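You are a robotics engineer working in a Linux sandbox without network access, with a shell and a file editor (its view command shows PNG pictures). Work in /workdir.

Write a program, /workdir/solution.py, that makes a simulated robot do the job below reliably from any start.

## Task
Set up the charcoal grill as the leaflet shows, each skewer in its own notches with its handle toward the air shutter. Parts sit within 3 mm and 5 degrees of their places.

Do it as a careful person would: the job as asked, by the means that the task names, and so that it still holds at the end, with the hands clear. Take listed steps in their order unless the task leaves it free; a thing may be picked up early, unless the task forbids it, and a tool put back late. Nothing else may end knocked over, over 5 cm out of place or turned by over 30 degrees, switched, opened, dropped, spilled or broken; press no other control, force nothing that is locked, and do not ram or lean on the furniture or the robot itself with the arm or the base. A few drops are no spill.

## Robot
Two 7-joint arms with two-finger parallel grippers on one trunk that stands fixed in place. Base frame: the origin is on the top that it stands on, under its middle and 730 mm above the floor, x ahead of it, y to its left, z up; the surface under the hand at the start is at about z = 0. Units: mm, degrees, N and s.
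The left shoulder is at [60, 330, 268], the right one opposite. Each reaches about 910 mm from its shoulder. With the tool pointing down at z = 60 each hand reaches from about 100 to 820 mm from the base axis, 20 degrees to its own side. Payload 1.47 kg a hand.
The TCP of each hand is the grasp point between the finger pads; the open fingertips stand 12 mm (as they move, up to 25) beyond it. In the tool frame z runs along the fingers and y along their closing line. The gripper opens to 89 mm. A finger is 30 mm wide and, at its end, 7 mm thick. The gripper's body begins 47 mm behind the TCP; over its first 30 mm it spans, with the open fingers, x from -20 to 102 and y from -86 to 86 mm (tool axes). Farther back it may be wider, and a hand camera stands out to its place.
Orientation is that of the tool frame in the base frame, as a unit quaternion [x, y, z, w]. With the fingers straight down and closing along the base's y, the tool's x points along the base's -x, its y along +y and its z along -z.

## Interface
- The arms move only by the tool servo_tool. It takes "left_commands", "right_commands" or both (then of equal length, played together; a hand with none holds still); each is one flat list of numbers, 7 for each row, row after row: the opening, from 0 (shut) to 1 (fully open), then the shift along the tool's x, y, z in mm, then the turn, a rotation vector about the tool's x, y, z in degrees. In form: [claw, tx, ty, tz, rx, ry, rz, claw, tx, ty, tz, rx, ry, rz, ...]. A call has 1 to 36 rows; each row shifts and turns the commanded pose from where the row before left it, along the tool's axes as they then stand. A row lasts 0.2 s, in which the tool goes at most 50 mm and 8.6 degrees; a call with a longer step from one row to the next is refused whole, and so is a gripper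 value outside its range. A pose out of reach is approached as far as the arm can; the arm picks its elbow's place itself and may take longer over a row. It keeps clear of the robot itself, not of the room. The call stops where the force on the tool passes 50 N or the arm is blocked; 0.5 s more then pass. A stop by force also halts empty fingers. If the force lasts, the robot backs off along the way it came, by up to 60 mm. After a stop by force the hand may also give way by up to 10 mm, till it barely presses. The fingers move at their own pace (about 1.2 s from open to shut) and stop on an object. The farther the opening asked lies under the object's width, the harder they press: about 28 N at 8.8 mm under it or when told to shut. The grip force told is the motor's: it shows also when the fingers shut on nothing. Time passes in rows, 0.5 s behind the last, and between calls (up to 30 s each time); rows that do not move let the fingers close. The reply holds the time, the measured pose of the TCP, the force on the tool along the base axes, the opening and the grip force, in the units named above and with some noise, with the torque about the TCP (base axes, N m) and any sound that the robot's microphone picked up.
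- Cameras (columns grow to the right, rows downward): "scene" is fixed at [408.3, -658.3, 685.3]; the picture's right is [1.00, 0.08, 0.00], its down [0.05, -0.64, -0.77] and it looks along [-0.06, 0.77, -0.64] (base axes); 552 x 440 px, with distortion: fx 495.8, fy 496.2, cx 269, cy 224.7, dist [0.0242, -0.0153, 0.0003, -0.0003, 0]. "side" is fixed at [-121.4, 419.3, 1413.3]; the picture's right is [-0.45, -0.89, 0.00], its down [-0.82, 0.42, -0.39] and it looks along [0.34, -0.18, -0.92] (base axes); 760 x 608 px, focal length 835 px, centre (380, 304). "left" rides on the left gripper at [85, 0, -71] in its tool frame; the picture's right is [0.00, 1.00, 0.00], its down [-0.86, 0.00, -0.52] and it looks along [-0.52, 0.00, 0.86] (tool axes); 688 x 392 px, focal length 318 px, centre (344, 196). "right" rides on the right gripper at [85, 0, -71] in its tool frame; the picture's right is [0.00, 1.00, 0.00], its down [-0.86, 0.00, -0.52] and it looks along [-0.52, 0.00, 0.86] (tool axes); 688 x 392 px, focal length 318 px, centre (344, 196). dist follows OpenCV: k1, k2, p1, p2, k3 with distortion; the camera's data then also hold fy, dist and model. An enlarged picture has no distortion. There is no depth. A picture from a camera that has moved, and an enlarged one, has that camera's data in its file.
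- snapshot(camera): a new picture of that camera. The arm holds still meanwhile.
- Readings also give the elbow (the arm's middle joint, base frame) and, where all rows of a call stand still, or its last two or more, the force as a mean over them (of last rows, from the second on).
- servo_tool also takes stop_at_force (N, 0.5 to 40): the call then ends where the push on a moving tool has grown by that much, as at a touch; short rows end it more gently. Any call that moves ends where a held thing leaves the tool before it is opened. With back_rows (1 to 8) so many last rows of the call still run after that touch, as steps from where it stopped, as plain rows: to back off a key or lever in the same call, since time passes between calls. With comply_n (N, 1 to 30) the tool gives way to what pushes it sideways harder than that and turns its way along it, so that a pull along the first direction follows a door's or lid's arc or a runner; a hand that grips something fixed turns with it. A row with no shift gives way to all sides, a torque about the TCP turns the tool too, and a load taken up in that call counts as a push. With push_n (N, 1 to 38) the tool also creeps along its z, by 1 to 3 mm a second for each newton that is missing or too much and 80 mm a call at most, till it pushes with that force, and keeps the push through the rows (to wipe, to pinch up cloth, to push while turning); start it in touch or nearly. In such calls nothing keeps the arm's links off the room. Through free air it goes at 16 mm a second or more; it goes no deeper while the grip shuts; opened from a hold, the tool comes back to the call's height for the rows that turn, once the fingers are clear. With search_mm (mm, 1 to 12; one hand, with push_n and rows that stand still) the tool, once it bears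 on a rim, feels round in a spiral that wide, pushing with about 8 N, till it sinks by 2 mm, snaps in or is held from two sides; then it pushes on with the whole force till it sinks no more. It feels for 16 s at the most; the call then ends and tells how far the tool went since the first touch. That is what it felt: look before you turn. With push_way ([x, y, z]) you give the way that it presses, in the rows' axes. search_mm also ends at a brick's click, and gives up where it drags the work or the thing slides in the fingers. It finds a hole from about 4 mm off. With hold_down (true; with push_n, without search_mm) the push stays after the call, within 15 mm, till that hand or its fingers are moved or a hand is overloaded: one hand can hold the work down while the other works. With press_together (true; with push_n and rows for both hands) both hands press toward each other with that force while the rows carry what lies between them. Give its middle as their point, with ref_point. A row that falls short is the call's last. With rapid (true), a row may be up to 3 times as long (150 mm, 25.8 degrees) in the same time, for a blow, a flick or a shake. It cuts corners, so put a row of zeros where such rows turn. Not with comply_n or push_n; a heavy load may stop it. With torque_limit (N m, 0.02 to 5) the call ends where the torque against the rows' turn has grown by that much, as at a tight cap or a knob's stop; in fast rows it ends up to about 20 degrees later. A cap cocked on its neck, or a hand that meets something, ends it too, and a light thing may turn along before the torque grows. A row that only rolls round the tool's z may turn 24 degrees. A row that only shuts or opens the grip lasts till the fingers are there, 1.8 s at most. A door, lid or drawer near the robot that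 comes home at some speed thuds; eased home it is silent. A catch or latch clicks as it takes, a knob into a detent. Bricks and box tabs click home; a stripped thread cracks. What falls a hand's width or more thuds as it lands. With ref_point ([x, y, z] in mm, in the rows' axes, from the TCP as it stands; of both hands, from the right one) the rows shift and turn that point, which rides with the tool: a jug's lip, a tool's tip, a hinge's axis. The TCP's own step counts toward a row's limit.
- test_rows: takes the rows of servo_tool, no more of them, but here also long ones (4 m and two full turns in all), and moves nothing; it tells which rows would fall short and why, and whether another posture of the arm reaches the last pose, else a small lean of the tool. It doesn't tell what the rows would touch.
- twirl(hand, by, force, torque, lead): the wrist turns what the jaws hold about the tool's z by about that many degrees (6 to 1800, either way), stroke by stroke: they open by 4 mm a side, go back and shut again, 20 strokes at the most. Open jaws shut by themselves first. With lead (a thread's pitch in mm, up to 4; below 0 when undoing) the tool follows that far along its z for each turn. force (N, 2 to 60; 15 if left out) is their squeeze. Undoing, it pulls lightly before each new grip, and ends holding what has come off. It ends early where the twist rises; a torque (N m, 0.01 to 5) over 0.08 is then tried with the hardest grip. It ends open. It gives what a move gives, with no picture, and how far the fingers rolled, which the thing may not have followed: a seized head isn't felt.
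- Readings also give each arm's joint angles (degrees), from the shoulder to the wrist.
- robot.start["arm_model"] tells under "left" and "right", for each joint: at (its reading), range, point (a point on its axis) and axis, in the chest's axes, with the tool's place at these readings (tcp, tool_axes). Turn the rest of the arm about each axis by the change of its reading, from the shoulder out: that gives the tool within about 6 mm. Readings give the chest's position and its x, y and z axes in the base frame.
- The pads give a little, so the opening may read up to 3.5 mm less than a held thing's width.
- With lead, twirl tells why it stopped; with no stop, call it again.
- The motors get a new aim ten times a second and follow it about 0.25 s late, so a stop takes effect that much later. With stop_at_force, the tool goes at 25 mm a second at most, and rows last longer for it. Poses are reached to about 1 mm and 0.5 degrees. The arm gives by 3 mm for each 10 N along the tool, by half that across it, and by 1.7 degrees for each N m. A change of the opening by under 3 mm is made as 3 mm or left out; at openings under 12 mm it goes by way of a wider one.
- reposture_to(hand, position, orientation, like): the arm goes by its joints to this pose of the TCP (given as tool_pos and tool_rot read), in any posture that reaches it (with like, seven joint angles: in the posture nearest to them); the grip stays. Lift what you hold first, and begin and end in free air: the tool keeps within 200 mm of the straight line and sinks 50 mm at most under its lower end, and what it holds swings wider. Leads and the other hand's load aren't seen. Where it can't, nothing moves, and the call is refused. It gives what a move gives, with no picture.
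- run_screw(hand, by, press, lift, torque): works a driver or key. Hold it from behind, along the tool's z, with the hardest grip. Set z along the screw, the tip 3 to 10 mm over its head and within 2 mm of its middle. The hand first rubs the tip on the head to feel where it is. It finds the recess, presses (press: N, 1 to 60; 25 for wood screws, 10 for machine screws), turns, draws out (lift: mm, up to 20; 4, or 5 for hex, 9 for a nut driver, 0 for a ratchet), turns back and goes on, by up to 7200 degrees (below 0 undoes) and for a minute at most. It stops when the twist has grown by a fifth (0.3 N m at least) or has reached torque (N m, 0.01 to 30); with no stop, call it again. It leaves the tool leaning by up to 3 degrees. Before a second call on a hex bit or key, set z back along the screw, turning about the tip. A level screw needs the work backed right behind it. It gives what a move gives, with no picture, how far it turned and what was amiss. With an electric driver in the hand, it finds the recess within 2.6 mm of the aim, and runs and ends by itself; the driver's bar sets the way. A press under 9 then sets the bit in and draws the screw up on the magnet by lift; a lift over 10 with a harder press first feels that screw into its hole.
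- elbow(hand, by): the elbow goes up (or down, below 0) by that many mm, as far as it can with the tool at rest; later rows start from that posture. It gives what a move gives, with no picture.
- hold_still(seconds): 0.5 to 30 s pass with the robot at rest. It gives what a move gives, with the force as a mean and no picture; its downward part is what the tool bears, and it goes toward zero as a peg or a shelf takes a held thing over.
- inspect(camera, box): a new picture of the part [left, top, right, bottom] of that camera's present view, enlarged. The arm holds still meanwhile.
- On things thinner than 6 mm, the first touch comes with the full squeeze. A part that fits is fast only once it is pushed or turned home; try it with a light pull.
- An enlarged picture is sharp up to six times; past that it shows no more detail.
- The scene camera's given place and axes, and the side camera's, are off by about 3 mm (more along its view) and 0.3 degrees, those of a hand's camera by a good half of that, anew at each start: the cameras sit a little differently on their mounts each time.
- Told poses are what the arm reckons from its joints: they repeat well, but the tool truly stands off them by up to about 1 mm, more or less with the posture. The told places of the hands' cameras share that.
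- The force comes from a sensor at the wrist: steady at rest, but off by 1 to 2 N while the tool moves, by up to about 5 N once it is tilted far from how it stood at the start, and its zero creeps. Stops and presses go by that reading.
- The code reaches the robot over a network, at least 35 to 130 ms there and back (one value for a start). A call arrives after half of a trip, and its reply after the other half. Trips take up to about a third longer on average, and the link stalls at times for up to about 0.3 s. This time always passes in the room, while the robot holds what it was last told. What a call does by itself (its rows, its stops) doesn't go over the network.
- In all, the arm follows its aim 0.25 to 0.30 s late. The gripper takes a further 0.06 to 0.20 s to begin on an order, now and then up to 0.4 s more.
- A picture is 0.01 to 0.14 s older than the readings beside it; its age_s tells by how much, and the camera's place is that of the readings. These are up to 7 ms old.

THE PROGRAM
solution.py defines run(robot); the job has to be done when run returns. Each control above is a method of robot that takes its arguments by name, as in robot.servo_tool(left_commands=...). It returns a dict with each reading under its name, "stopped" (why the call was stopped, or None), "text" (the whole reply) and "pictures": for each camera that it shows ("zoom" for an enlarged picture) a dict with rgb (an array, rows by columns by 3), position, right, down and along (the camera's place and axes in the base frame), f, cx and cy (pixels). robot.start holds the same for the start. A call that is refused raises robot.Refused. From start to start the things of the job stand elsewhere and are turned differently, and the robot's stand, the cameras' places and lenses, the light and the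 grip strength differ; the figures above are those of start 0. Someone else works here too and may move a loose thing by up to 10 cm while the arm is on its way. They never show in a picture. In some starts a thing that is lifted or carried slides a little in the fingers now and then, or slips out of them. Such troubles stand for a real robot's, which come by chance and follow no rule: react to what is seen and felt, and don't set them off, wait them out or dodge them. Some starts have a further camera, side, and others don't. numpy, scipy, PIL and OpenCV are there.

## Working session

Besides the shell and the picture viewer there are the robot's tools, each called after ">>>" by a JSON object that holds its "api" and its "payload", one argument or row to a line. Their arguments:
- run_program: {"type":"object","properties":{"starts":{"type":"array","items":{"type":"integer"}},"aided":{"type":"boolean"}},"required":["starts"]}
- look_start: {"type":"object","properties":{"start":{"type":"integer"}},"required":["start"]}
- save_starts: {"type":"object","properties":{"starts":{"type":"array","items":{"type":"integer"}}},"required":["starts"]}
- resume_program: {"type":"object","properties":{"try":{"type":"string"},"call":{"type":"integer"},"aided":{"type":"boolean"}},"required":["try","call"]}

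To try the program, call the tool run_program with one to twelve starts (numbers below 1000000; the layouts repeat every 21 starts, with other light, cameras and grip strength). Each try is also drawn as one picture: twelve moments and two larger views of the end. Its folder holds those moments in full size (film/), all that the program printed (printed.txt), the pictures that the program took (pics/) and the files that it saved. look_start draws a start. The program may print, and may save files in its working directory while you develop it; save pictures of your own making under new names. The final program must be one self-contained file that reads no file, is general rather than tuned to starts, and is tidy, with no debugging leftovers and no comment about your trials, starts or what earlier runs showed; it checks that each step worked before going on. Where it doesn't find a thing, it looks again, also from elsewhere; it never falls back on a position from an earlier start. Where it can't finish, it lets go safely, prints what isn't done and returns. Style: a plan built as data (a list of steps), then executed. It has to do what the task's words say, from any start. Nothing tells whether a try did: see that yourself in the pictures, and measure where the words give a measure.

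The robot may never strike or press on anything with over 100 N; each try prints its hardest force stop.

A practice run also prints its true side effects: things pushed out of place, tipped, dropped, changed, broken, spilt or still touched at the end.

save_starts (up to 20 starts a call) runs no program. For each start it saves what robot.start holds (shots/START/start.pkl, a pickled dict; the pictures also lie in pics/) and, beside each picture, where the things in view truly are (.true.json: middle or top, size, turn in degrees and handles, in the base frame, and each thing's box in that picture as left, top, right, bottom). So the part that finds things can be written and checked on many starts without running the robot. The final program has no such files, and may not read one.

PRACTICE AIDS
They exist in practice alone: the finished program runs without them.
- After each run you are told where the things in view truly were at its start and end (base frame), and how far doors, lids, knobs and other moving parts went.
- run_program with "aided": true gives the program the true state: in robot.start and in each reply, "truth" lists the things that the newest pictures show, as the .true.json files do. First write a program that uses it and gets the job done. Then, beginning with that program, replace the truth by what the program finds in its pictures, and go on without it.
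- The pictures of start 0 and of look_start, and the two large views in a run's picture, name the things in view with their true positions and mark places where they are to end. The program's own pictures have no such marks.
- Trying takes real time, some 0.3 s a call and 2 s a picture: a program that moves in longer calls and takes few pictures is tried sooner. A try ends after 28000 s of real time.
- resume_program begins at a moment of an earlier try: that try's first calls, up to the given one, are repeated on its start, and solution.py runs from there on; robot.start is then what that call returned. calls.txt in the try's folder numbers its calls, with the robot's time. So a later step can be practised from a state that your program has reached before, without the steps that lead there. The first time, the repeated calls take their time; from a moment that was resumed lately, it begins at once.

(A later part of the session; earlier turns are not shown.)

```bash
cd /workdir; cat src/g_scene.py src/h_job.py
```

```text
# ---------------------------------------------------------------- keeping track of the things

SURE = 0.16         # a fit with less sureness than this is not trusted
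FAINT = 0.09        # with less than this, a thing is not where it was expected
STATIONS = ((420, -60, 180), (420, 240, 180), (400, 530, 180), (240, 560, 0), (250, 130, 0))    # x, y to the own side, heading


class Eyes:
    """Finds the things with the hand cameras and keeps their poses up to date."""

    def __init__(self, body):
        self.body, self.things = body, body.things
        self.low = self.high = None     # the corners of the table

    def others(self, thing):
        return [other for other in self.things if other is not thing]

    def picture(self, hand):
        self.body.call('hold_still', seconds=0.7)
        picture = Picture(self.body.robot.snapshot(camera=hand.name)['pictures'][hand.name], hand.tool, hand.opening, hand.mount)
        if hand.table_colour is not None:
            picture.balance(hand.table_colour)
        keep(self, hand, picture)  #D
        return picture

    def overview(self, hand):
        """Pictures of the hand's side of the table from high above. The first ones also calibrate its camera."""
        self.body.park(self.body.other(hand))
        pictures = []
        for x, y, toward in STATIONS:
            spot = np.array([x, y * hand.side, 0.0])
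            goals = [view(spot + z * Z + out * X, spot, toward + turn) for z in (520, 470) for out in (0, 70) for turn in (0, 30, -30)]
            if self.body.reach(hand, goals, np.arange(len(goals)) / 2):
                pictures.append(self.picture(hand))
        if hand.table_colour is None:
            hand.table_colour = table_colour(pictures)
            for picture in pictures:
                picture.balance(hand.table_colour)
            hand.mount = camera_mount(pictures)
            for picture in pictures:
                picture.mount = hand.mount
        return pictures

    def survey(self, wanted):
        """Finds all the things, given as (name, kind, the kind of thing that it may lie on)."""
        pictures = [picture for hand in self.body.hands for picture in self.overview(hand)]
        right, left = table_ends(pictures)
        self.low, self.high = np.array([20, right + 10]), np.array([730, left - 10])
        self.body.walls = [(AS_IS, np.array([box((760, 1000), 2000, (0, 1500)), box(1000, (left + 225, 2000), (0, 1500))]))]
        unsure = []
        for name, kind, support in wanted:
            found = find(kind, pictures, self.low, self.high, self.things, [thing for thing in self.things if thing.kind is support])
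            T, sureness = found[0] if found else (pose((400, 0, -100)), 0)
            self.things.append(Thing(name, kind, T))
            unsure += self.things[-1:] * (sureness < SURE)
            report(self.things[-1], sureness)  #D
        for thing in unsure:
            with suppress(Trouble):
                self.locate(thing)
        self.body.keep_off = [LOW_AIR]

    def look(self, hand, point, distance, besides=()):
        """Two pictures of a point, from directions unlike each other and those of the pictures besides."""
        self.body.park(self.body.other(hand))
        towards = np.repeat(range(0, 360, 30), 2)
        ways = np.array([(pose(z=toward) @ pose(y=-lean))[:3, 2] for toward, lean in zip(towards, itertools.cycle((15, 35)))])
        goals = [view(point + distance * way, point + 0.12 * distance * pose(z=toward)[:3, 0], toward) for way, toward in zip(ways, towards)]
        tall = [thing for thing in self.things if thing.kind.tall and norm(thing.middle - point) > 60]
        around = point + 50 * np.array([X, -X, Y, -Y, Z / 5])
        hidden = np.array([sum(hidden_by(boxes, apply(inv(T), around), apply(inv(T), point + distance * way)).sum()
                               for T, boxes in solids(tall)) for way in ways], float)
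        pictures = []
        for _ in range(2):
            alike = sum(np.maximum(ways @ unit(picture.pose[:3, 3] - point) - 0.75, 0) for picture in [*besides, *pictures])
            if self.body.reach(hand, goals, hidden + 40 * alike):
                pictures.append(self.picture(hand))
        return pictures

    def shift(self, thing, T):
        """Gives a thing its new pose; what lies in the grill goes with the grill."""
        for other in self.others(thing):
            if thing.kind is GRILL and other.seated:
                other.pose = T @ inv(thing.pose) @ other.pose
        thing.pose = T

    def check(self, thing, pictures, doubt=2.0):
        """Fits a thing about where it is thought to be. Returns its pose, the sureness and how much of it shows."""
        rest = min(thing.kind.rests, key=lambda rest: norm(rest[2, :3] - thing.pose[2, :3]))
        spread = (doubt, doubt, doubt / 2 if thing.kind.grasps else 0.6, *thing.kind.wobble, doubt / 2)
        return measure(thing.kind.shape, thing.pose, pictures, spread, self.others(thing), thing.pose @ inv(rest) @ pose(rest[2, 3] * Z))

    def sightings(self, thing, pictures, within):
        """Where the pictures may show a thing, up to so far from where it was, with the sureness; the best first."""
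        others, reach = self.others(thing), within + thing.kind.radius
        low, high = np.maximum(thing.pose[:2, 3] - reach, self.low), np.minimum(thing.pose[:2, 3] + reach, self.high)
        options = [self.check(thing, pictures)[:2]] + find(thing.kind, pictures, low, high, others, others if thing.kind.grasps else ())
        return sorted(options, key=lambda option: -option[1])

    def seek(self, thing, pictures, within, least=SURE):
        """Gives a thing the pose in which the pictures show it, if they surely do, and tells whether they did."""
        T, sureness = self.sightings(thing, pictures, within)[0] if pictures else (None, 0)
        if sureness > least:
            self.shift(thing, T)
        report(thing, sureness)  #D
        return sureness > least

    def review(self, pictures):
        """Checks the things that the pictures show well, and finds again those that have been moved."""
        for thing in self.things:
            near = [picture for picture in pictures if picture.overlooks(thing.middle)]
            if near and not thing.seated and not self.body.holder(thing):
                T, sureness, share = self.check(thing, near)
                if share > 0.6 and sureness > SURE:
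                    self.shift(thing, T)
                elif share > 0.6 and sureness < 1.3 * FAINT:
                    self.seek(thing, near, 110, max(SURE, 2 * sureness))

    def nearest_hand(self, point):
        free = [hand for hand in self.body.hands if not hand.load]
        return min(free, key=lambda hand: abs(norm(point[:2] - hand.arm.shoulder[:2]) - 380))

    def confirm(self, thing, point, distance, within):
        """Looks at a point from a distance, and tells whether the thing was found there."""
        pictures = self.look(self.nearest_hand(point), point, distance)
        found = self.seek(thing, pictures, within)
        if found:
            self.review(pictures)
        return found

    def locate(self, thing):
        """Looks at a thing from near by; where it is gone, from higher up, and then at every likely spot of the table."""
        if self.confirm(thing, thing.middle, 290, 40) or self.confirm(thing, thing.middle, 400, 150):
            return
        pictures = [picture for hand in self.body.hands if not hand.load for picture in self.overview(hand)]
        self.review(pictures)
        last, tried = thing.pose, []
        for T, _ in self.sightings(thing, pictures, 2000):
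            if len(tried) < 4 and all(norm(T[:3, 3] - point) > 50 for point in tried):
                tried.append(T[:3, 3])
                self.shift(thing, T)
                if self.confirm(thing, thing.middle, 290, 40):
                    return
        self.shift(thing, last)
        raise Trouble(f'the {thing.name} is not to be seen')


# ---------------------------------------------------------------- the job

@dataclass(eq=False)
class Step:
    name: str
    kind: Kind
    place: np.ndarray       # in the grill's frame
    entry: float            # how high above its place the part first comes near the grill
    drop: float = 0.0       # how far it slides down its guides by itself
    snug: bool = False      # it goes into a slot, which may have to be felt for
    aside: float = 0.0      # how far in front of its place it comes down, to pass the top of the wall


SCENE = [('grill', GRILL, None), ('leaflet', LEAFLET, None), ('rail holder', HOLDER, None), ('shutter stand', STAND, None),
         ('plate', PLATE, None), ('grate', GRATE, None), ('pepper skewer', PEPPER, PLATE), ('chicken skewer', CHICKEN, PLATE),
         ('meatball skewer', MEATBALL, PLATE), ('rail', RAIL, HOLDER), ('rail', RAIL, HOLDER),
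         ('charcoal stick', CHARCOAL, PLATE), ('charcoal stick', CHARCOAL, PLATE), ('air shutter', SHUTTER, PLATE)]

PLAN = [
    Step('air shutter into its guides', SHUTTER, pose((0, -70, 14)), entry=48, drop=29, snug=True, aside=7),
    Step('grate onto the ledges', GRATE, pose((0, 0, 66)), entry=46.2, snug=True),
    Step('first charcoal stick onto the grate', CHARCOAL, pose((-61.2, 0, 85), z=90), entry=6),
    Step('second charcoal stick onto the grate', CHARCOAL, pose((61.2, 0, 85), z=90), entry=6),
    Step('back rail into its brackets', RAIL, pose((0, 58.5, 112.2)), entry=10.4, snug=True),
    Step('front rail into its brackets', RAIL, pose((0, -58.5, 112.2)), entry=10.4, snug=True),
    Step('chicken skewer into the left notches', CHICKEN, pose((-65, 0, 130)), entry=8),
    Step('pepper skewer into the middle notches', PEPPER, pose((0, 0, 130)), entry=8),
    Step('meatball skewer into the right notches', MEATBALL, pose((65, 0, 130)), entry=8),
]
CARRY = 160         # the height at which a part's lowest point travels
TRIES = 10          # for each step
GUARD = 8           # N; a way down through free air ends at this push


def lift(kind, T):
    """How far a thing is raised from a pose before it travels."""
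    return max(CARRY - apply(T, kind.shape.points)[:, 2].min(), 90)


class Job:
    def __init__(self, robot):
        self.body = Body(robot)
        self.eyes = Eyes(self.body)
        self.things = self.body.things
        self.parts = {}                 # the part that each step has put into the grill
        self.setbacks = Counter()       # of the hands and the grasps, in the present step

    @property
    def grill(self):
        return self.things[0]

    def places(self, step):
        """The poses in which a step's part may be let go."""
        return [raised(self.grill.pose @ step.place @ twin, step.drop) for twin in step.kind.twins]

    # -- choosing

    def costs(self, hand, thing, poses, grasps):
        """How awkward each grasp is (inf: impossible) on the thing in each of the poses, and on the way up from them."""
        body, other = self.body, self.body.other(hand)
        tools = np.array([T @ grasp.tool for T in poses for grasp in grasps])
        opening = hand.opening if hand.load else max(grasp.opening for grasp in grasps)
        joints, costs = hand.arm.solve(tools)
        for share in (0, 0.5, 1):
            rows = np.flatnonzero(costs < np.inf)
            if len(rows) == 0:
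                break
            joints[rows], strains = hand.arm.solve(raised(tools[rows], share * lift(thing.kind, poses[0])), joints[rows])
            gaps = body.gaps(hand, joints[rows], opening, body.parking(other), [thing]).T
            tight = np.where((gaps > [0.5, 0, 28]).all(1), ((np.maximum([6, 0, 70] - gaps, 0) / [3, 1, 15]) ** 2).sum(1), np.inf)
            costs[rows] = np.maximum(costs[rows], strains + tight)
        habits = [grasp.cost / 2 + self.setbacks[hand] + self.setbacks[grasp] for grasp in grasps]
        return costs.reshape(len(poses), len(grasps)) + habits

    def choose(self, thing, step):
        """The hand and the grasp for a thing, and a spot to lay it on first if it cannot go straight to its place."""
        hands, grasps = self.body.hands, thing.kind.grasps
        picks = np.array([self.costs(hand, thing, [thing.pose], grasps)[0] for hand in hands])
        puts = np.array([self.costs(hand, thing, self.places(step), grasps).min(0) for hand in hands])
        totals = picks + puts
        h, g = np.unravel_index(totals.argmin(), totals.shape)
        note('choose', thing.name, hands[h].name, g, 0, 'cost', totals.min().round(1), 'pick', picks.min(1).round(1), 'put', puts.min(1).round(1))  #D
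        direct = hands[h], grasps[g], None
        if totals.min() < min(picks.min() + puts.min() + 5, ASIDE):
            return direct
        if picks.min() + puts.min() == np.inf:
            raise Trouble(f'no hand can get at the {thing.name} or at its place')
        useful = np.unique(np.r_[np.argsort(picks.min(0))[:3], np.argsort(puts.min(0))[:3]])
        for spots in np.array_split(self.free_spots(thing), 4):
            there = np.array([self.costs(hand, thing, spots, [grasps[i] for i in useful]) for hand in hands])
            bring, fetch = there + picks[:, None, useful], (there + puts[:, None, useful]).min((0, 2))
            both = bring + np.where(fetch < totals.min() - 4, fetch, np.inf)[:, None]
            if both.min() < 2 * (picks.min() + puts.min()) + 8:
                h, s, g = np.unravel_index(both.argmin(), both.shape)
                note('stage', hands[h].name, useful[g], spots[s][:3, 3], both.min())  #D
                return hands[h], grasps[useful[g]], spots[s]
        if totals.min() == np.inf:
            raise Trouble(f'there is no way to bring the {thing.name} to its place')
        return direct

    def free_spots(self, thing):
        """Poses in which the thing could be laid on the table, those with the most room about them first."""
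        eyes = self.eyes
        grid = [(x, y, 0) for x in range(180, 620, 40) for y in np.arange(eyes.low[1] + 130, eyes.high[1] - 130, 40)]
        spots = np.array([pose(at, z=yaw) @ thing.kind.rests[0] for at in grid for yaw in range(0, 360, 30)])
        obstacles = solids(eyes.others(thing)) + [TRUNK] + [hand.arm.column for hand in self.body.hands]
        room = clearance(obstacles, apply(spots, thing.kind.shape.faces[:60]), enough=70.0)
        merit = room - np.abs(spots[:, 1, 3]) / 8 - np.abs(spots[:, 0, 3] - 400) / 8 + np.random.default_rng(0).uniform(0, 30, len(room))
        return spots[room > 20][np.argsort(-merit[room > 20])][:240]

    def easiest(self, hand, poses):
        """Which of the poses the hand can best bring its load to."""
        costs = self.costs(hand, hand.load, poses, [hand.grasp])[:, 0] + [norm(offset(hand.load.pose, T)) / 180 for T in poses]
        if costs.min() == np.inf:
            raise Trouble(f'the {hand.name} hand cannot bring the {hand.load.name} there')
        return poses[costs.argmin()]

    # -- handling

    def hover(self, hand, tool, height):
        """Travels to a height above a pose of the tool, in the posture that leads straight down to it."""
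        above = raised(tool, height)
        self.body.park(self.body.other(hand))
        self.body.travel(hand, above, hand.arm.solve(above, hand.arm.solve(tool)[0])[0][0])

    def pick(self, hand, thing, grasp):
        body, eyes, height = self.body, self.eyes, lift(thing.kind, thing.pose)
        self.hover(hand, thing.pose @ grasp.tool, height)
        planned = thing.pose
        eyes.review([eyes.picture(hand)])
        note('from above', offset(planned, thing.pose))  #D
        if norm(offset(planned, thing.pose)[:3]) > 6 or self.costs(hand, thing, [thing.pose], [grasp])[0, 0] == np.inf:
            raise Trouble(f'the {thing.name} or something beside it has been moved')
        body.set_fingers(hand, grasp.opening)
        body.move(hand, raised(thing.pose @ grasp.tool, 45), 5, stop_at_force=GUARD)
        T, sureness, _ = eyes.check(thing, [eyes.picture(hand)], 1.5)
        note('before grasp', offset(thing.pose, T), sureness)  #D
        if sureness < FAINT or norm(T[:3, 3] - thing.pose[:3, 3]) > 6:
            raise Trouble(f'the {thing.name} has been moved')
        thing.pose = T
        body.adjust(hand, raised(T @ grasp.tool, 40))
        if body.follow(hand, [T @ grasp.tool], 4, stop_at_force=5) and hand.tool[2, 3] > (T @ grasp.tool)[2, 3] + 3:
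            raise Trouble(f'the fingers met something beside the {thing.name}')
        note('at grasp', offset(T @ grasp.tool, hand.tool))  #D
        self.take(hand, thing, grasp)
        body.move(hand, raised(hand.tool, 45), 5 if grasp.shut else 8)
        self.see_load(hand, eyes.picture(hand))
        self.rise(hand)

    def take(self, hand, thing, grasp):
        """Shuts the fingers on a thing. A soft one gets them anew, a little narrower, until they just hold it."""
        asked = grasp.shut
        for _ in range(3):
            self.body.set_fingers(hand, asked)
            squeeze = self.body.mean_squeeze(hand)
            if hand.pinches(grasp, squeeze):
                hand.load, hand.grasp, hand.grip = thing, grasp, inv(grasp.tool)
                return
            if not asked:
                break
            self.body.set_fingers(hand, grasp.opening)
            asked -= (1.3 - squeeze) / 0.7
        raise Trouble(f'the fingers missed the {thing.name}')

    def see_load(self, hand, picture):
        """Measures how the thing sits in the fingers; they let it shift only in the plane of their pads."""
        thing, pads = hand.load, hand.tool @ pose((fingertip(hand.grasp.width) - 8) * Z)

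        def fitted(x, z, doubt):
            T = pads @ pose((x, 0, z)) @ inv(pads) @ hand.tool @ inv(hand.grasp.tool)
            return measure(thing.kind.shape, T, [picture], (doubt, 0.3, doubt, 0.3, 1.5 * doubt, 0.3), self.eyes.others(thing), pads)

        T, sureness, _ = fitted(0, 0, 1.5)
        rival = max(fitted(x, z, 5)[1] for x in (0, 13, -13) for z in (0, 13))
        note('in hand', offset(hand.grasp.tool, inv(T) @ hand.tool)[[0, 2, 4]], sureness, rival, hand.force)  #D
        if rival > 1.6 * sureness + 0.02 or sureness < FAINT / 2:
            raise Trouble(f'the {thing.name} has slid in the fingers')
        thing.pose, hand.grip = T, inv(hand.tool) @ T

    def lower(self, hand, goal, entry, snug=False):
        """Lowers the load gently from just above the entry to the goal. Tells whether it got there."""
        tool = goal @ inv(hand.grip)
        self.body.move(hand, raised(tool, entry + 3), 5, stop_at_force=GUARD)
        self.body.adjust(hand, raised(tool, entry + 3))
        note('entry', offset(raised(goal, entry + 3), hand.load.pose), hand.force, hand.moment)  #D
        for feeling in (False, False, True, True) if snug else (False, False):
            if feeling:
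                self.body.feel_down(hand)
            else:
                self.body.follow(hand, [raised(tool, -1.5)], 1.2, stop_at_force=4)
            note('felt' if feeling else 'lowered', offset(goal, hand.load.pose), hand.force, hand.moment)  #D
            if hand.load.pose[2, 3] < goal[2, 3] + (2.5 if snug else 4):
                return True
        return False

    def rise(self, hand):
        """Lifts the load straight up to where it can travel."""
        self.body.move(hand, raised(hand.tool, max(CARRY - apply(hand.load.pose, hand.load.kind.shape.points)[:, 2].min(), 0)), 10)

    def withdraw(self, hand):
        """Lets go and takes the hand straight up into free air."""
        hand.load = None
        self.body.set_fingers(hand, min(max(hand.opening + 12, hand.asked), FULL_OPENING))
        self.body.follow(hand, [raised(hand.tool, max(CARRY + 25 - hand.tool[2, 3], 45))], 10)
        self.body.set_fingers(hand, FULL_OPENING)

    def over_grill(self, hand, step, wary):
        """Brings the load over its place, measuring the grip and the grill. Returns the place; if wary, only if the grill shows there."""
        place, pictures = inv(self.grill.pose) @ self.easiest(hand, self.places(step)), []

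        def tool():
            return self.grill.pose @ pose(-step.aside * Y) @ place @ inv(hand.grip)

        self.hover(hand, tool(), lift(step.kind, place))
        for height in (None, step.entry - step.drop + 8):
            if height:
                self.body.move(hand, raised(tool(), height), 5, stop_at_force=GUARD)
            pictures.append(self.eyes.picture(hand))
            self.see_load(hand, pictures[-1])
            T, sureness, _ = self.eyes.check(self.grill, pictures, 1.5)
            note('grill', offset(self.grill.pose, T), sureness)  #D
            if sureness > FAINT:
                self.eyes.shift(self.grill, T)
            elif wary:
                return None
        return self.grill.pose @ place

    def insert(self, hand, step):
        thing = hand.load
        for first in (True, False):
            goal = self.over_grill(hand, step, wary=first)
            if goal is not None and self.lower(hand, goal, step.entry - step.drop, step.snug):
                thing.pose, thing.seated, self.parts[step] = raised(goal, -step.drop), True, thing
                return self.withdraw(hand)
            self.rise(hand)
            if first:
                self.eyes.locate(self.grill)
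        raise Trouble(f'the {thing.name} does not go in')

    def lay_down(self, hand, spot):
        self.hover(hand, spot @ inv(hand.grip), lift(hand.load.kind, spot))
        self.eyes.review([self.eyes.picture(hand)])
        if clearance(solids(self.eyes.others(hand.load)), apply(spot, hand.load.kind.shape.points)[None])[0] < 8:
            raise Trouble(f'the spot for the {hand.load.name} is no longer free')
        tool = spot @ inv(hand.grip)
        if not self.body.follow(hand, [raised(tool, 25)], 5, stop_at_force=4):
            self.body.follow(hand, [raised(tool, -3)], 1.5, stop_at_force=4)
        note('laid', offset(spot, hand.load.pose))  #D
        hand.load.pose = spot
        self.withdraw(hand)

    def clear_hands(self):
        """Lays what the hands hold on a free spot, or as a last resort right below, and takes them up into free air."""
        for hand in self.body.hands:
            for skip in range(4):
                with suppress(Trouble):
                    if hand.load:
                        self.rise(hand)
                        self.lay_down(hand, self.easiest(hand, self.free_spots(hand.load)[skip::4]))
            with suppress(Trouble):
                if hand.load:
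                    self.body.follow(hand, [raised(hand.tool, -hand.tool[2, 3])], 4, stop_at_force=5)
            if hand.asked < FULL_OPENING:
                self.withdraw(hand)

    # -- carrying out the plan

    def astray(self, step, pictures):
        """Whether the pictures show a step's part out of its place, or show that place without it."""
        thing = self.parts[step]
        T, sureness, share = measure(thing.kind.shape, thing.pose, pictures, (2, 2, 2, 1, 1, 1), self.eyes.others(thing))
        error = offset(thing.pose, T)
        note('PLACED' if step is list(self.parts)[-1] else '  still', step.name, error, sureness, share)  #D
        return share > 0.4 and (sureness < FAINT or norm(error[:3]) > 2.4 or norm(error[3:]) > 4)

    def verify(self, step):
        """Looks at the part of a step, and again if in doubt; out of its place, it counts as not done. Returns the pictures."""
        eyes, thing, pictures = self.eyes, self.parts[step], []
        for distance in (280, 230):
            pictures += eyes.look(eyes.nearest_hand(thing.middle), thing.middle, distance, besides=pictures)
            T, sureness, _ = eyes.check(self.grill, pictures)
            if sureness > SURE:
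                eyes.shift(self.grill, T)
            else:
                eyes.locate(self.grill)
                pictures = eyes.look(eyes.nearest_hand(thing.middle), thing.middle, distance)
            if not self.astray(step, pictures):
                return pictures
        print(f'{step.name}: the {thing.name} is not in its place')
        self.parts.pop(step).seated = False
        return pictures

    def attempt(self, step):
        """One try at a step: its part is put in its place, or else laid out so that the next try can do that."""
        loose = [thing for thing in self.things if thing.kind is step.kind and not thing.seated]
        thing = min(loose, key=lambda thing: norm(thing.middle - self.grill.middle))
        self.eyes.locate(thing)
        hand, grasp, spot = self.choose(thing, step)
        try:
            self.pick(hand, thing, grasp)
            if spot is not None:
                return self.lay_down(hand, spot)
            self.insert(hand, step)
        except Trouble:
            self.setbacks.update([hand, grasp])
            raise
        pictures = self.verify(step)
        for earlier in [earlier for earlier in self.parts if earlier is not step and self.astray(earlier, pictures)]:
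            self.verify(earlier)

    def carry_out(self, plan):
        tries = Counter()
        while (step := next((step for step in plan if step not in self.parts), None)) and tries[step] < TRIES:
            if not tries[step]:
                self.setbacks.clear()
            tries[step] += 1
            try:
                self.attempt(step)
            except Trouble as trouble:
                print(f'{step.name}: {trouble}')
                note('TROUBLE', trouble)  #D
                self.clear_hands()


def run(robot):
    job = Job(robot)
    try:
        job.eyes.survey(SCENE)
        job.eyes.locate(job.grill)
        job.carry_out(PLAN)
    except Trouble as trouble:
        print(trouble)
    job.clear_hands()
    missing = [step.name for step in PLAN if step not in job.parts]
    print('Not done: ' + '; '.join(missing) if missing else 'The grill is set up.')
```

```bash
cd /workdir; cat src/d_vision.py src/d_search.py
```

```text
# ---------------------------------------------------------------- pictures

class Picture:
    """A hand camera's picture, with the tool's pose and what of the gripper is in the way."""

    def __init__(self, shot, tool, opening, mount):
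        rgb = shot['rgb'].astype(np.float32)
        self.tool, self.mount = tool, mount
        self.fingers = finger_boxes(opening) + [0, 0, 0, 2, 2, 2, 0]
        self.f, self.centre = shot['f'], np.array([shot['cx'], shot['cy']]) - 0.5
        self.size = np.array(rgb.shape[1::-1])
        tone = cv2.GaussianBlur(np.sqrt(255 * rgb), (0, 0), 0.7)
        self.tone = 2 * tone - tone.mean(-1, keepdims=True)
        logs = np.log(cv2.GaussianBlur(rgb, (0, 0), 0.7) + 4)
        self.colour = np.dstack([logs.mean(-1), logs[..., 0] - logs[..., 1], logs[..., 1] - logs[..., 2]])

    def balance(self, table):
        """Makes the colours relative to the table's, whose brightness follows the camera's exposure."""
        self.colour -= table
        some = self.colour[::4, ::4].reshape(-1, 3)
        some = some[(np.abs(some) < [0.6, 0.035, 0.035]).all(1), 0]
        self.colour[..., 0] -= np.percentile(np.r_[some, np.zeros(500)], 60)

    @property
    def pose(self):
        return self.tool @ self.mount

    def pixels(self, points):
        """Where points of the base frame fall in the picture, and how far ahead of the camera they are."""
        local = apply(inv(self.pose), points)
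        depth = np.maximum(local[..., 2], 1)
        return local[..., :2] / depth[..., None] * self.f + self.centre, depth

    def on_level(self, pixels, z):
        """The x and y at which the sight lines through the pixels reach a height."""
        rays = np.c_[(pixels - self.centre) / self.f, np.ones(len(pixels))] @ self.pose[:3, :3].T
        return self.pose[:2, 3] + rays[:, :2] * (z - self.pose[2, 3]) / np.minimum(rays[:, 2:], -0.01)

    @cached_property
    def edge_pixels(self):
        """The pixels on edges, with the edges' directions and strengths."""
        dx, dy = (cv2.Sobel(self.tone, -1, *order) / 4 for order in ((1, 0), (0, 1)))
        xx, yy, xy = ((a * b).sum(-1) for a, b in ((dx, dx), (dy, dy), (dx, dy)))
        slope, turn = np.sqrt(xx + yy), np.arctan2(2 * xy, xx - yy) / 2
        pixels, normals = np.dstack(np.meshgrid(*map(np.arange, self.size))), np.dstack([np.cos(turn), np.sin(turn)])
        crest = (slope > 8) & (slope >= sample(slope, pixels + normals)) & (slope > sample(slope, pixels - normals))
        return pixels[crest], normals[crest][:, ::-1] * [1, -1], (slope[crest] - 5) / (slope[crest] + 15)

    def overlooks(self, point):
        """Whether a point is in the picture, near and seen steeply enough for judging what is there."""
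        sight = self.pose[:3, 3] - point
        return self.sees(point[None])[0] and norm(sight) < 650 and sight[2] > 0.7 * norm(sight)

    def sees(self, points, screens=()):
        """Which of the points are in the picture, hidden neither by the fingers nor by the screens (poses and boxes)."""
        pixels, depth = self.pixels(points)
        seen = (depth > 25) & (pixels > 3).all(1) & (pixels < self.size - 4).all(1)
        for T, boxes in [(self.tool, self.fingers), *screens]:
            back = inv(T)
            seen[seen] = ~hidden_by(boxes, apply(back, points[seen]), apply(back, self.pose[:3, 3]))
        return seen


def sample(image, pixels):
    pixels = pixels.astype(np.float32)
    return cv2.remap(image, pixels[..., 0], pixels[..., 1], cv2.INTER_LINEAR, borderMode=cv2.BORDER_REPLICATE)


class Traces:
    """What a picture shows across each visible edge sample of a shape, up to reach mm to either side."""

    def __init__(self, picture, shape, T, screens, reach, most=2000, across=None):
        eye = picture.pose[:3, 3]
        points, sides, shows = shape.outline(apply(inv(T), eye))
        points, sides, along = apply(T, points), sides @ T[:3, :3].T, shape.edges[:, 3:6] @ T[:3, :3].T
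        shows &= np.abs((unit(points - eye) * along).sum(1)) < 0.97
        if across is not None:
            shows &= np.abs(along @ across) < 0.8
        shows[shows] = picture.sees(points[shows], screens)
        self.index = np.flatnonzero(shows)[::1 + shows.sum() // most]
        self.points, self.sides = points[self.index], sides[self.index]
        self.slack = 0.05 * shape.edges[self.index, 12]         # rounded outlines are less exact
        if len(self.index) == 0:
            return
        pixels = picture.pixels(self.points)[0]
        tangents = unit(picture.pixels(self.points + 0.1 * along[self.index])[0] - pixels)
        normals = tangents[:, ::-1] * [1, -1]
        gain = ((picture.pixels(self.points + 0.1 * self.sides)[0] - pixels) * normals).sum(1) * 10
        normals *= np.sign(gain)[:, None]
        self.pixels, self.normals, self.step = pixels, normals, 0.5 / np.abs(gain)      # mm per half pixel
        self.half = int(reach / np.median(self.step)) + 4
        steps = np.arange(-self.half - 3, self.half + 4) / 2
        lines = pixels[:, None] + steps[:, None] * normals[:, None]
        tone = sum(sample(picture.tone, lines + shift * tangents[:, None]) for shift in (-1.5, 0, 1.5)) / 3
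        slope = norm(tone[:, 4:] - tone[:, :-4], axis=-1)
        before, here, after = slope[:, :-2], slope[:, 1:-1], slope[:, 2:]
        inside = likeness(sample(picture.colour, lines[:, :-6]), shape.colours[self.index, None])
        strength = np.maximum(here - 3, 0) / (here + 10) * (0.3 + 0.7 * inside)
        self.peaks = np.where((here >= before) & (here > after), strength, 0)
        fine = (before - after) / (2 * np.minimum(before - 2 * here + after, -1e-6))
        self.offsets = (np.arange(-self.half, self.half + 1) + np.clip(fine, -0.5, 0.5)) * self.step[:, None]

    def rates(self, about):
        """How far each sample moves outward, in mm, for each mm and degree that the shape moves in the frame about."""
        sides = self.sides @ about[:3, :3]
        return np.c_[sides, np.radians(np.cross(apply(inv(about), self.points), sides))]

    def support(self, shifts, tolerance):
        """For each column of shifts (mm), the sum of the edge strengths found that near to the samples."""
        ramp = np.arange(self.peaks.shape[1]) * (self.step / (tolerance + 3 * self.step))[:, None]
        field = np.maximum(np.maximum.accumulate(self.peaks + ramp, 1) - ramp,
                           np.maximum.accumulate((self.peaks - ramp)[:, ::-1], 1)[:, ::-1] + ramp)
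        columns = np.clip(shifts / self.step[:, None] + (self.half + 0.5), 0, 2 * self.half).astype(int)
        return np.take_along_axis(field, columns, 1).sum(0)

    def nearest(self, tolerance):
        """For each sample, how far out the best edge near it lies, how strong that is, and its weight in a fit."""
        width = (tolerance + self.slack + 2 * self.step)[:, None]
        votes = self.peaks / (1 + (self.offsets / width) ** 2) ** 2
        rows, best = np.arange(len(votes)), votes.argmax(1)
        return self.offsets[rows, best], votes[rows, best], votes[rows, best] / (1 + (4 * self.step) ** 2)


def fit(shape, T, pictures, spread, screens=(), about=None):
    """Moves a shape from T onto its edges in the pictures. spread holds the likely error in the frame about.

    Returns the pose, the strength of its edges all round (0 to 1) and how many edge samples were in view."""
    about = pose(T[:3, 3]) if about is None else about
    spread, moved, random = np.array(spread, float), np.zeros(6), np.random.default_rng(0)
    size = np.median(norm(apply(inv(about) @ T, shape.edges[:, :3]), axis=1))
    doubt = max(spread[:3].max(), np.radians(spread[3:]).max() * size)

    def placed():
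        return about @ nudge(moved) @ inv(about) @ T

    def traces(reach, most):
        found = [Traces(p, shape, placed(), screens, reach, most) for p in pictures]
        return [t for t in found if len(t.index)]

    for scale in (1.0, 0.3) if doubt > 2.5 else (1.0,):
        found = traces(3 * doubt * scale, 60 + 400 // len(pictures))
        count, best = sum(len(t.index) for t in found), np.zeros(6)
        for share in (scale, scale / 2, scale / 4) if count else ():
            tries = best + np.vstack([np.zeros(6), random.normal(size=(700, 6)) * spread * share])
            score = sum(t.support(t.rates(about) @ tries.T, doubt * share) for t in found) / count
            best = tries[np.argmax(score - 0.003 * (((moved + tries) / spread) ** 2).sum(1))]
        moved += best
    for tolerance in (1.0, 0.6, 0.4, 0.4):
        found = traces(2.0, 2000)
        if not found:
            return T, 0.0, 0
        rates = np.vstack([t.rates(about) for t in found])
        errors, votes, weights = np.hstack([t.nearest(tolerance) for t in found])
        normal = rates.T @ (weights[:, None] * rates) + np.diag(spread ** -2)
        moved += np.linalg.solve(normal, rates.T @ (weights * errors) - moved / spread ** 2)
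    sectors = shape.sectors[np.concatenate([t.index for t in found])]
    counts = np.bincount(sectors)
    strengths = np.bincount(sectors, votes) / np.maximum(counts, 1)
    return placed(), math.exp(np.average(np.log(strengths + 0.02), weights=counts / (counts + 8))), len(votes)


def slid(shape, T, pictures, screens, reach):
    """Slides a shape lengthwise, by up to reach mm, to where the edges across it fit best."""
    way = T[:3, np.ptp(shape.points, axis=0).argmax()]
    shifts = np.arange(-reach, reach + 0.1, 0.5)
    found = [Traces(p, shape, T, screens, reach, across=way) for p in pictures]
    score = sum(t.support(np.outer(t.sides @ way, shifts), 0.7) for t in found if len(t.index)) + 1e-3
    return pose(way * shifts[np.argmax(score * (1 - 0.1 * np.abs(shifts) / reach))]) @ T


def colour_match(shape, T, pictures, screens):
    """How well the shape's faces have their colours in the pictures (0 to 1), and the most of them that one shows."""
    points, scores, most = apply(T, shape.faces), [[0]], 0
    for picture in pictures:
        facing = shape.facing(apply(inv(T), picture.pose[:3, 3]))
        seen = np.flatnonzero(facing)[picture.sees(points[facing], screens)]
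        if len(seen):
            colours = sample(picture.colour, picture.pixels(points[seen])[0][None])[0]
            scores.append(likeness(colours, shape.face_colours[seen]))
            most = max(most, len(seen) / facing.sum())
    return np.concatenate(scores).mean(), most


class Chart:
    """What some pictures show of a region besides the known things, as maps from above at any height."""

    CELL, WAYS = 4, 12

    def __init__(self, pictures, low, high, known=()):
        self.pictures, self.known, self.low = pictures, known, np.array(low, float)
        xs, ys = (np.arange(a, b, self.CELL) for a, b in zip(low, high))
        self.grid = np.stack(np.meshgrid(xs, ys, [0.0], indexing='ij'), -1)[:, :, 0]
        self.seen, self.maps = {}, {}

    def weights(self, z):
        """How much each picture counts in each cell at this height."""
        if z not in self.seen:
            coarse = self.grid[1::3, 1::3] + z * Z
            screens = solids(thing for thing in self.known if thing.kind.tall)
            self.seen[z] = [p.sees(coarse.reshape(-1, 3), screens).reshape(coarse.shape[:2]) for p in self.pictures]
        seen = np.array([cv2.resize(np.float32(s), self.grid.shape[1::-1]) for s in self.seen[z]])
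        return zip(self.pictures, seen / (seen.sum(0) + 0.4))

    @cached_property
    def strange_edges(self):
        """For each picture, the edge pixels that belong to none of the known things."""
        strange = {}
        for picture in self.pictures:
            mask = np.zeros(picture.size, np.uint8)
            for thing in self.known:
                points, _, shows = thing.kind.shape.outline(apply(inv(thing.pose), picture.pose[:3, 3]))
                points = apply(thing.pose, points[shows])
                mask[tuple(np.rint(picture.pixels(points[picture.sees(points)])[0]).astype(int).T)] = 1
            free = cv2.dilate(mask, None)[tuple(picture.edge_pixels[0].T)] == 0
            strange[picture] = [values[free] for values in picture.edge_pixels]
        return strange

    def edges(self, z):
        """For each direction, the map of the edges that run that way."""
        if z not in self.maps:
            total = 0
            for picture, weight in self.weights(z):
                pixels, tangents, strengths = self.strange_edges[picture]
                points = picture.on_level(pixels, z)
                ways = picture.on_level(pixels + tangents, z) - points
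                ways = np.rint(np.arctan2(ways[:, 1], ways[:, 0]) / np.pi * self.WAYS).astype(int) % self.WAYS
                cells = np.rint((points - self.low) / self.CELL).astype(int)
                inside = (cells >= 0).all(1) & (cells < weight.shape).all(1)
                layer = np.zeros((*weight.shape, self.WAYS), np.float32)
                np.maximum.at(layer, (*cells[inside].T, ways[inside]), strengths[inside])
                layer = np.maximum(layer, 0.7 * np.maximum(np.roll(layer, 1, 2), np.roll(layer, -1, 2)))
                total = total + weight[..., None] * np.maximum(layer, 0.7 * cv2.dilate(layer, None))
            self.maps[z] = np.moveaxis(total - 0.5 * cv2.blur(total, (9, 9)), 2, 0).copy()
        return self.maps[z]

    def colour(self, z, index):
        """The map of a colour of the palette."""
        if (z, index) not in self.maps:
            points = self.grid + z * Z
            self.maps[z, index] = sum(weight * likeness(sample(p.colour, p.pixels(points)[0]), index) for p, weight in self.weights(z))
        return self.maps[z, index]

    def total(self, marks, yaw):
        """With a thing's origin in each cell and at this yaw, the mean of the maps under its marks."""
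        rows, columns = self.grid.shape[:2]
        total, turn = np.zeros((rows, columns), np.float32), pose(z=yaw)[:2, :2] / self.CELL
        for point, way, colour in marks:
            i, j = np.rint(turn @ point[:2]).astype(int)
            z = 6 * round(point[2] / 6)
            if abs(i) < rows and abs(j) < columns:
                layer = self.colour(z, colour) if way is None else self.edges(z)[round((way + yaw) / 180 * self.WAYS) % self.WAYS]
                total[max(-i, 0):rows + min(-i, 0), max(-j, 0):columns + min(-j, 0)] += (
                    layer[max(i, 0):rows + min(i, 0), max(j, 0):columns + min(j, 0)])
        return total / max(len(marks), 1)

    def gaps(self, z, obstacles):
        """How far each cell at this height is from the obstacles."""
        coarse = self.grid[1::3, 1::3] + z * Z
        gaps = clearance(obstacles, coarse.reshape(-1, 1, 3), enough=100.0).reshape(coarse.shape[:2])
        return cv2.resize(gaps, self.grid.shape[1::-1])

    def candidates(self, kind, rest, allowed):
        """The best few ground poses in the allowed cells for a thing lying as rest, each with its score."""
        edges, faces, beside = top_view(kind.shape, rest)
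        size = max(norm(point[:2]) for point, *_ in edges)
        period = 180 if len(kind.twins) > 1 and np.allclose(rest[:3, :3], np.eye(3)) else 360
        yaws = np.linspace(0, period, int(period * np.clip(size / 400, 1 / 6, 1 / 2.5)), endpoint=False)
        peaks, found = [], []
        for yaw in yaws:
            tint = np.maximum(self.total(faces, yaw) - 0.5 * self.total(beside, yaw), 0)
            score = self.total(edges, yaw) * np.sqrt(cv2.dilate(tint, None) + 0.02) * allowed
            for _ in range(4):
                i, j = np.unravel_index(score.argmax(), score.shape)
                peaks.append((score[i, j], self.grid[i, j], yaw))
                score[max(i - 5, 0):i + 6, max(j - 5, 0):j + 6] = -1
        for peak in sorted(peaks, key=lambda peak: -peak[0]):
            if len(found) < 8 and all(norm(peak[1] - at) > 22 or 30 < (peak[2] - yaw) % period < period - 30 for _, at, yaw in found):
                found.append(peak)
        return [(score, pose(at, z=yaw)) for score, at, yaw in found]


def top_view(shape, T):
    """What to look for from above, as (point, heading, colour): the edges, the faces, and spots just beside the shape."""
    def some(rows, count):
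        return np.random.default_rng(0).permutation(np.flatnonzero(rows))[:count]

    eye = apply(inv(T), T[:3, 3] + 2000 * Z)
    points, sides, shows = shape.outline(eye)
    points, sides, ways = apply(T, points), sides @ T[:3, :3].T, shape.edges[:, 3:6] @ T[:3, :3].T
    shows &= np.abs(ways[:, 2]) < 0.6
    beside = points + 7 * sides
    outside = shows & ~hidden_by(shape.boxes, apply(inv(T), beside - 300 * Z), eye, 3)
    colour = np.bincount(shape.face_colours).argmax()
    return ([(points[i], heading(ways[i]), None) for i in some(shows, 50)],
            [(apply(T, shape.faces[i]), None, shape.face_colours[i]) for i in some(shape.facing(eye), 25)],
            [(beside[i], None, colour) for i in some(outside, 15)])


def has_room(kind, T, others):
    """Whether a thing can lie like that: on something, not inside anything, and not in the place of one of its kind."""
    points = apply(T, kind.shape.faces)[None]
    gap, middle = clearance([TABLE, *solids(others)], points)[0], points.mean(1, keepdims=True)
    alike = solids(thing for thing in others if thing.kind is kind)
    return -4 < gap < 13 and clearance(alike, middle)[0] > 5 and clearance(alike, points)[0] > -2


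def measure(shape, T, pictures, spread, others, about=None):
    """Fits a thing's shape to the pictures. Returns its pose, how sure that is and how much of it shows (both 0 to 1)."""
    T, strength, count = fit(shape, T, pictures, spread, solids(others), about)
    tint, share = colour_match(shape, T, pictures, solids(others))
    if DEBUG: DEBUG.append((strength, count, tint, share, T))  #D
    return T, strength * count / (count + 15) * math.sqrt(tint), share


def find(kind, pictures, low, high, others, supports=()):
    """The poses in a region, on the table or on a support, in which a thing fits the pictures, with their sureness; the best first."""
    options = []
    for level in {0}.union(*(thing.kind.levels for thing in supports)):
        under = [thing for thing in supports if level in thing.kind.levels]
        chart = Chart(pictures, low, high, [thing for thing in others if thing not in under])
        allowed = (chart.gaps(level + 3, solids(chart.known)) > 0) & (chart.gaps(level, solids(under) or [TABLE]) < 40)
        options += [(score, raised(ground, level), rest) for rest in kind.rests if allowed.any()
                    for score, ground in chart.candidates(kind, raised(rest, level), allowed)]
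    options = sorted((o for o in options if has_room(kind, o[1] @ o[2], others)), key=lambda option: -option[0])

    def measured(ground, rest):
        spread = (2.5, 2.5, 2.5 if kind.grasps else 0.5, *kind.wobble, 1.5)
        T, sureness, _ = measure(kind.shape, ground @ rest, pictures, spread, others, ground @ pose(rest[2, 3] * Z))
        return sureness, T @ inv(rest), rest

    def best(count):
        return sorted((o for o in found if has_room(kind, o[1] @ o[2], others)), key=lambda option: -option[0])[:count]

    found = [measured(ground, rest) for score, ground, rest in options[:8] if score > 0.55 * options[0][0]]
    for _, ground, rest in best(2):
        found.append(measured(slid(kind.shape, ground @ rest, pictures, solids(others), 35) @ inv(rest), rest))
    for _, ground, rest in best(1) if len(kind.twins) == 1 else ():
        found.append(measured(ground @ HALF_TURN, rest))
    return [(ground @ rest, sureness) for sureness, ground, rest in best(len(found))]


def table_colour(pictures):
    grid = np.stack(np.meshgrid(np.arange(100, 700, 10), np.arange(-400, 520, 10), [0]), -1).reshape(-1, 3)
    return np.median(np.vstack([sample(p.colour, p.pixels(grid[p.sees(grid)])[0][None])[0]
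                                for p in pictures]), 0)


def table_ends(pictures):
    """The y of the table's right and left end; it is 1.3 m long."""
    chart = Chart(pictures, (150, -1000), (700, 1100))
    ys = chart.grid[0, :, 1]
    shown = sum(weight for _, weight in chart.weights(0)).sum(0)
    covered = np.cumsum(np.clip(chart.colour(0, 0).sum(0) - 0.2 * shown - 1, -10, 10))
    lengths = ys - ys[:, None]
    gains = np.where((lengths > 0) & (lengths < 1320), covered - covered[:, None], -np.inf)
    return ys[list(np.unravel_index(gains.argmax(), gains.shape))]


def camera_mount(pictures):
    """Where a camera sits on its tool, from the open fingers in its pictures."""
    start, views = pose(-CAMERA[:3, 3]), [copy.copy(picture) for picture in pictures]
    for picture in views:
        picture.tool, picture.fingers = start, picture.fingers[:0]
    return inv(fit(finger_shape(), start, views, (1.3, 1.3, 1.3, 0.15, 0.15, 0.15), about=AS_IS)[0]) @ start @ CAMERA
```

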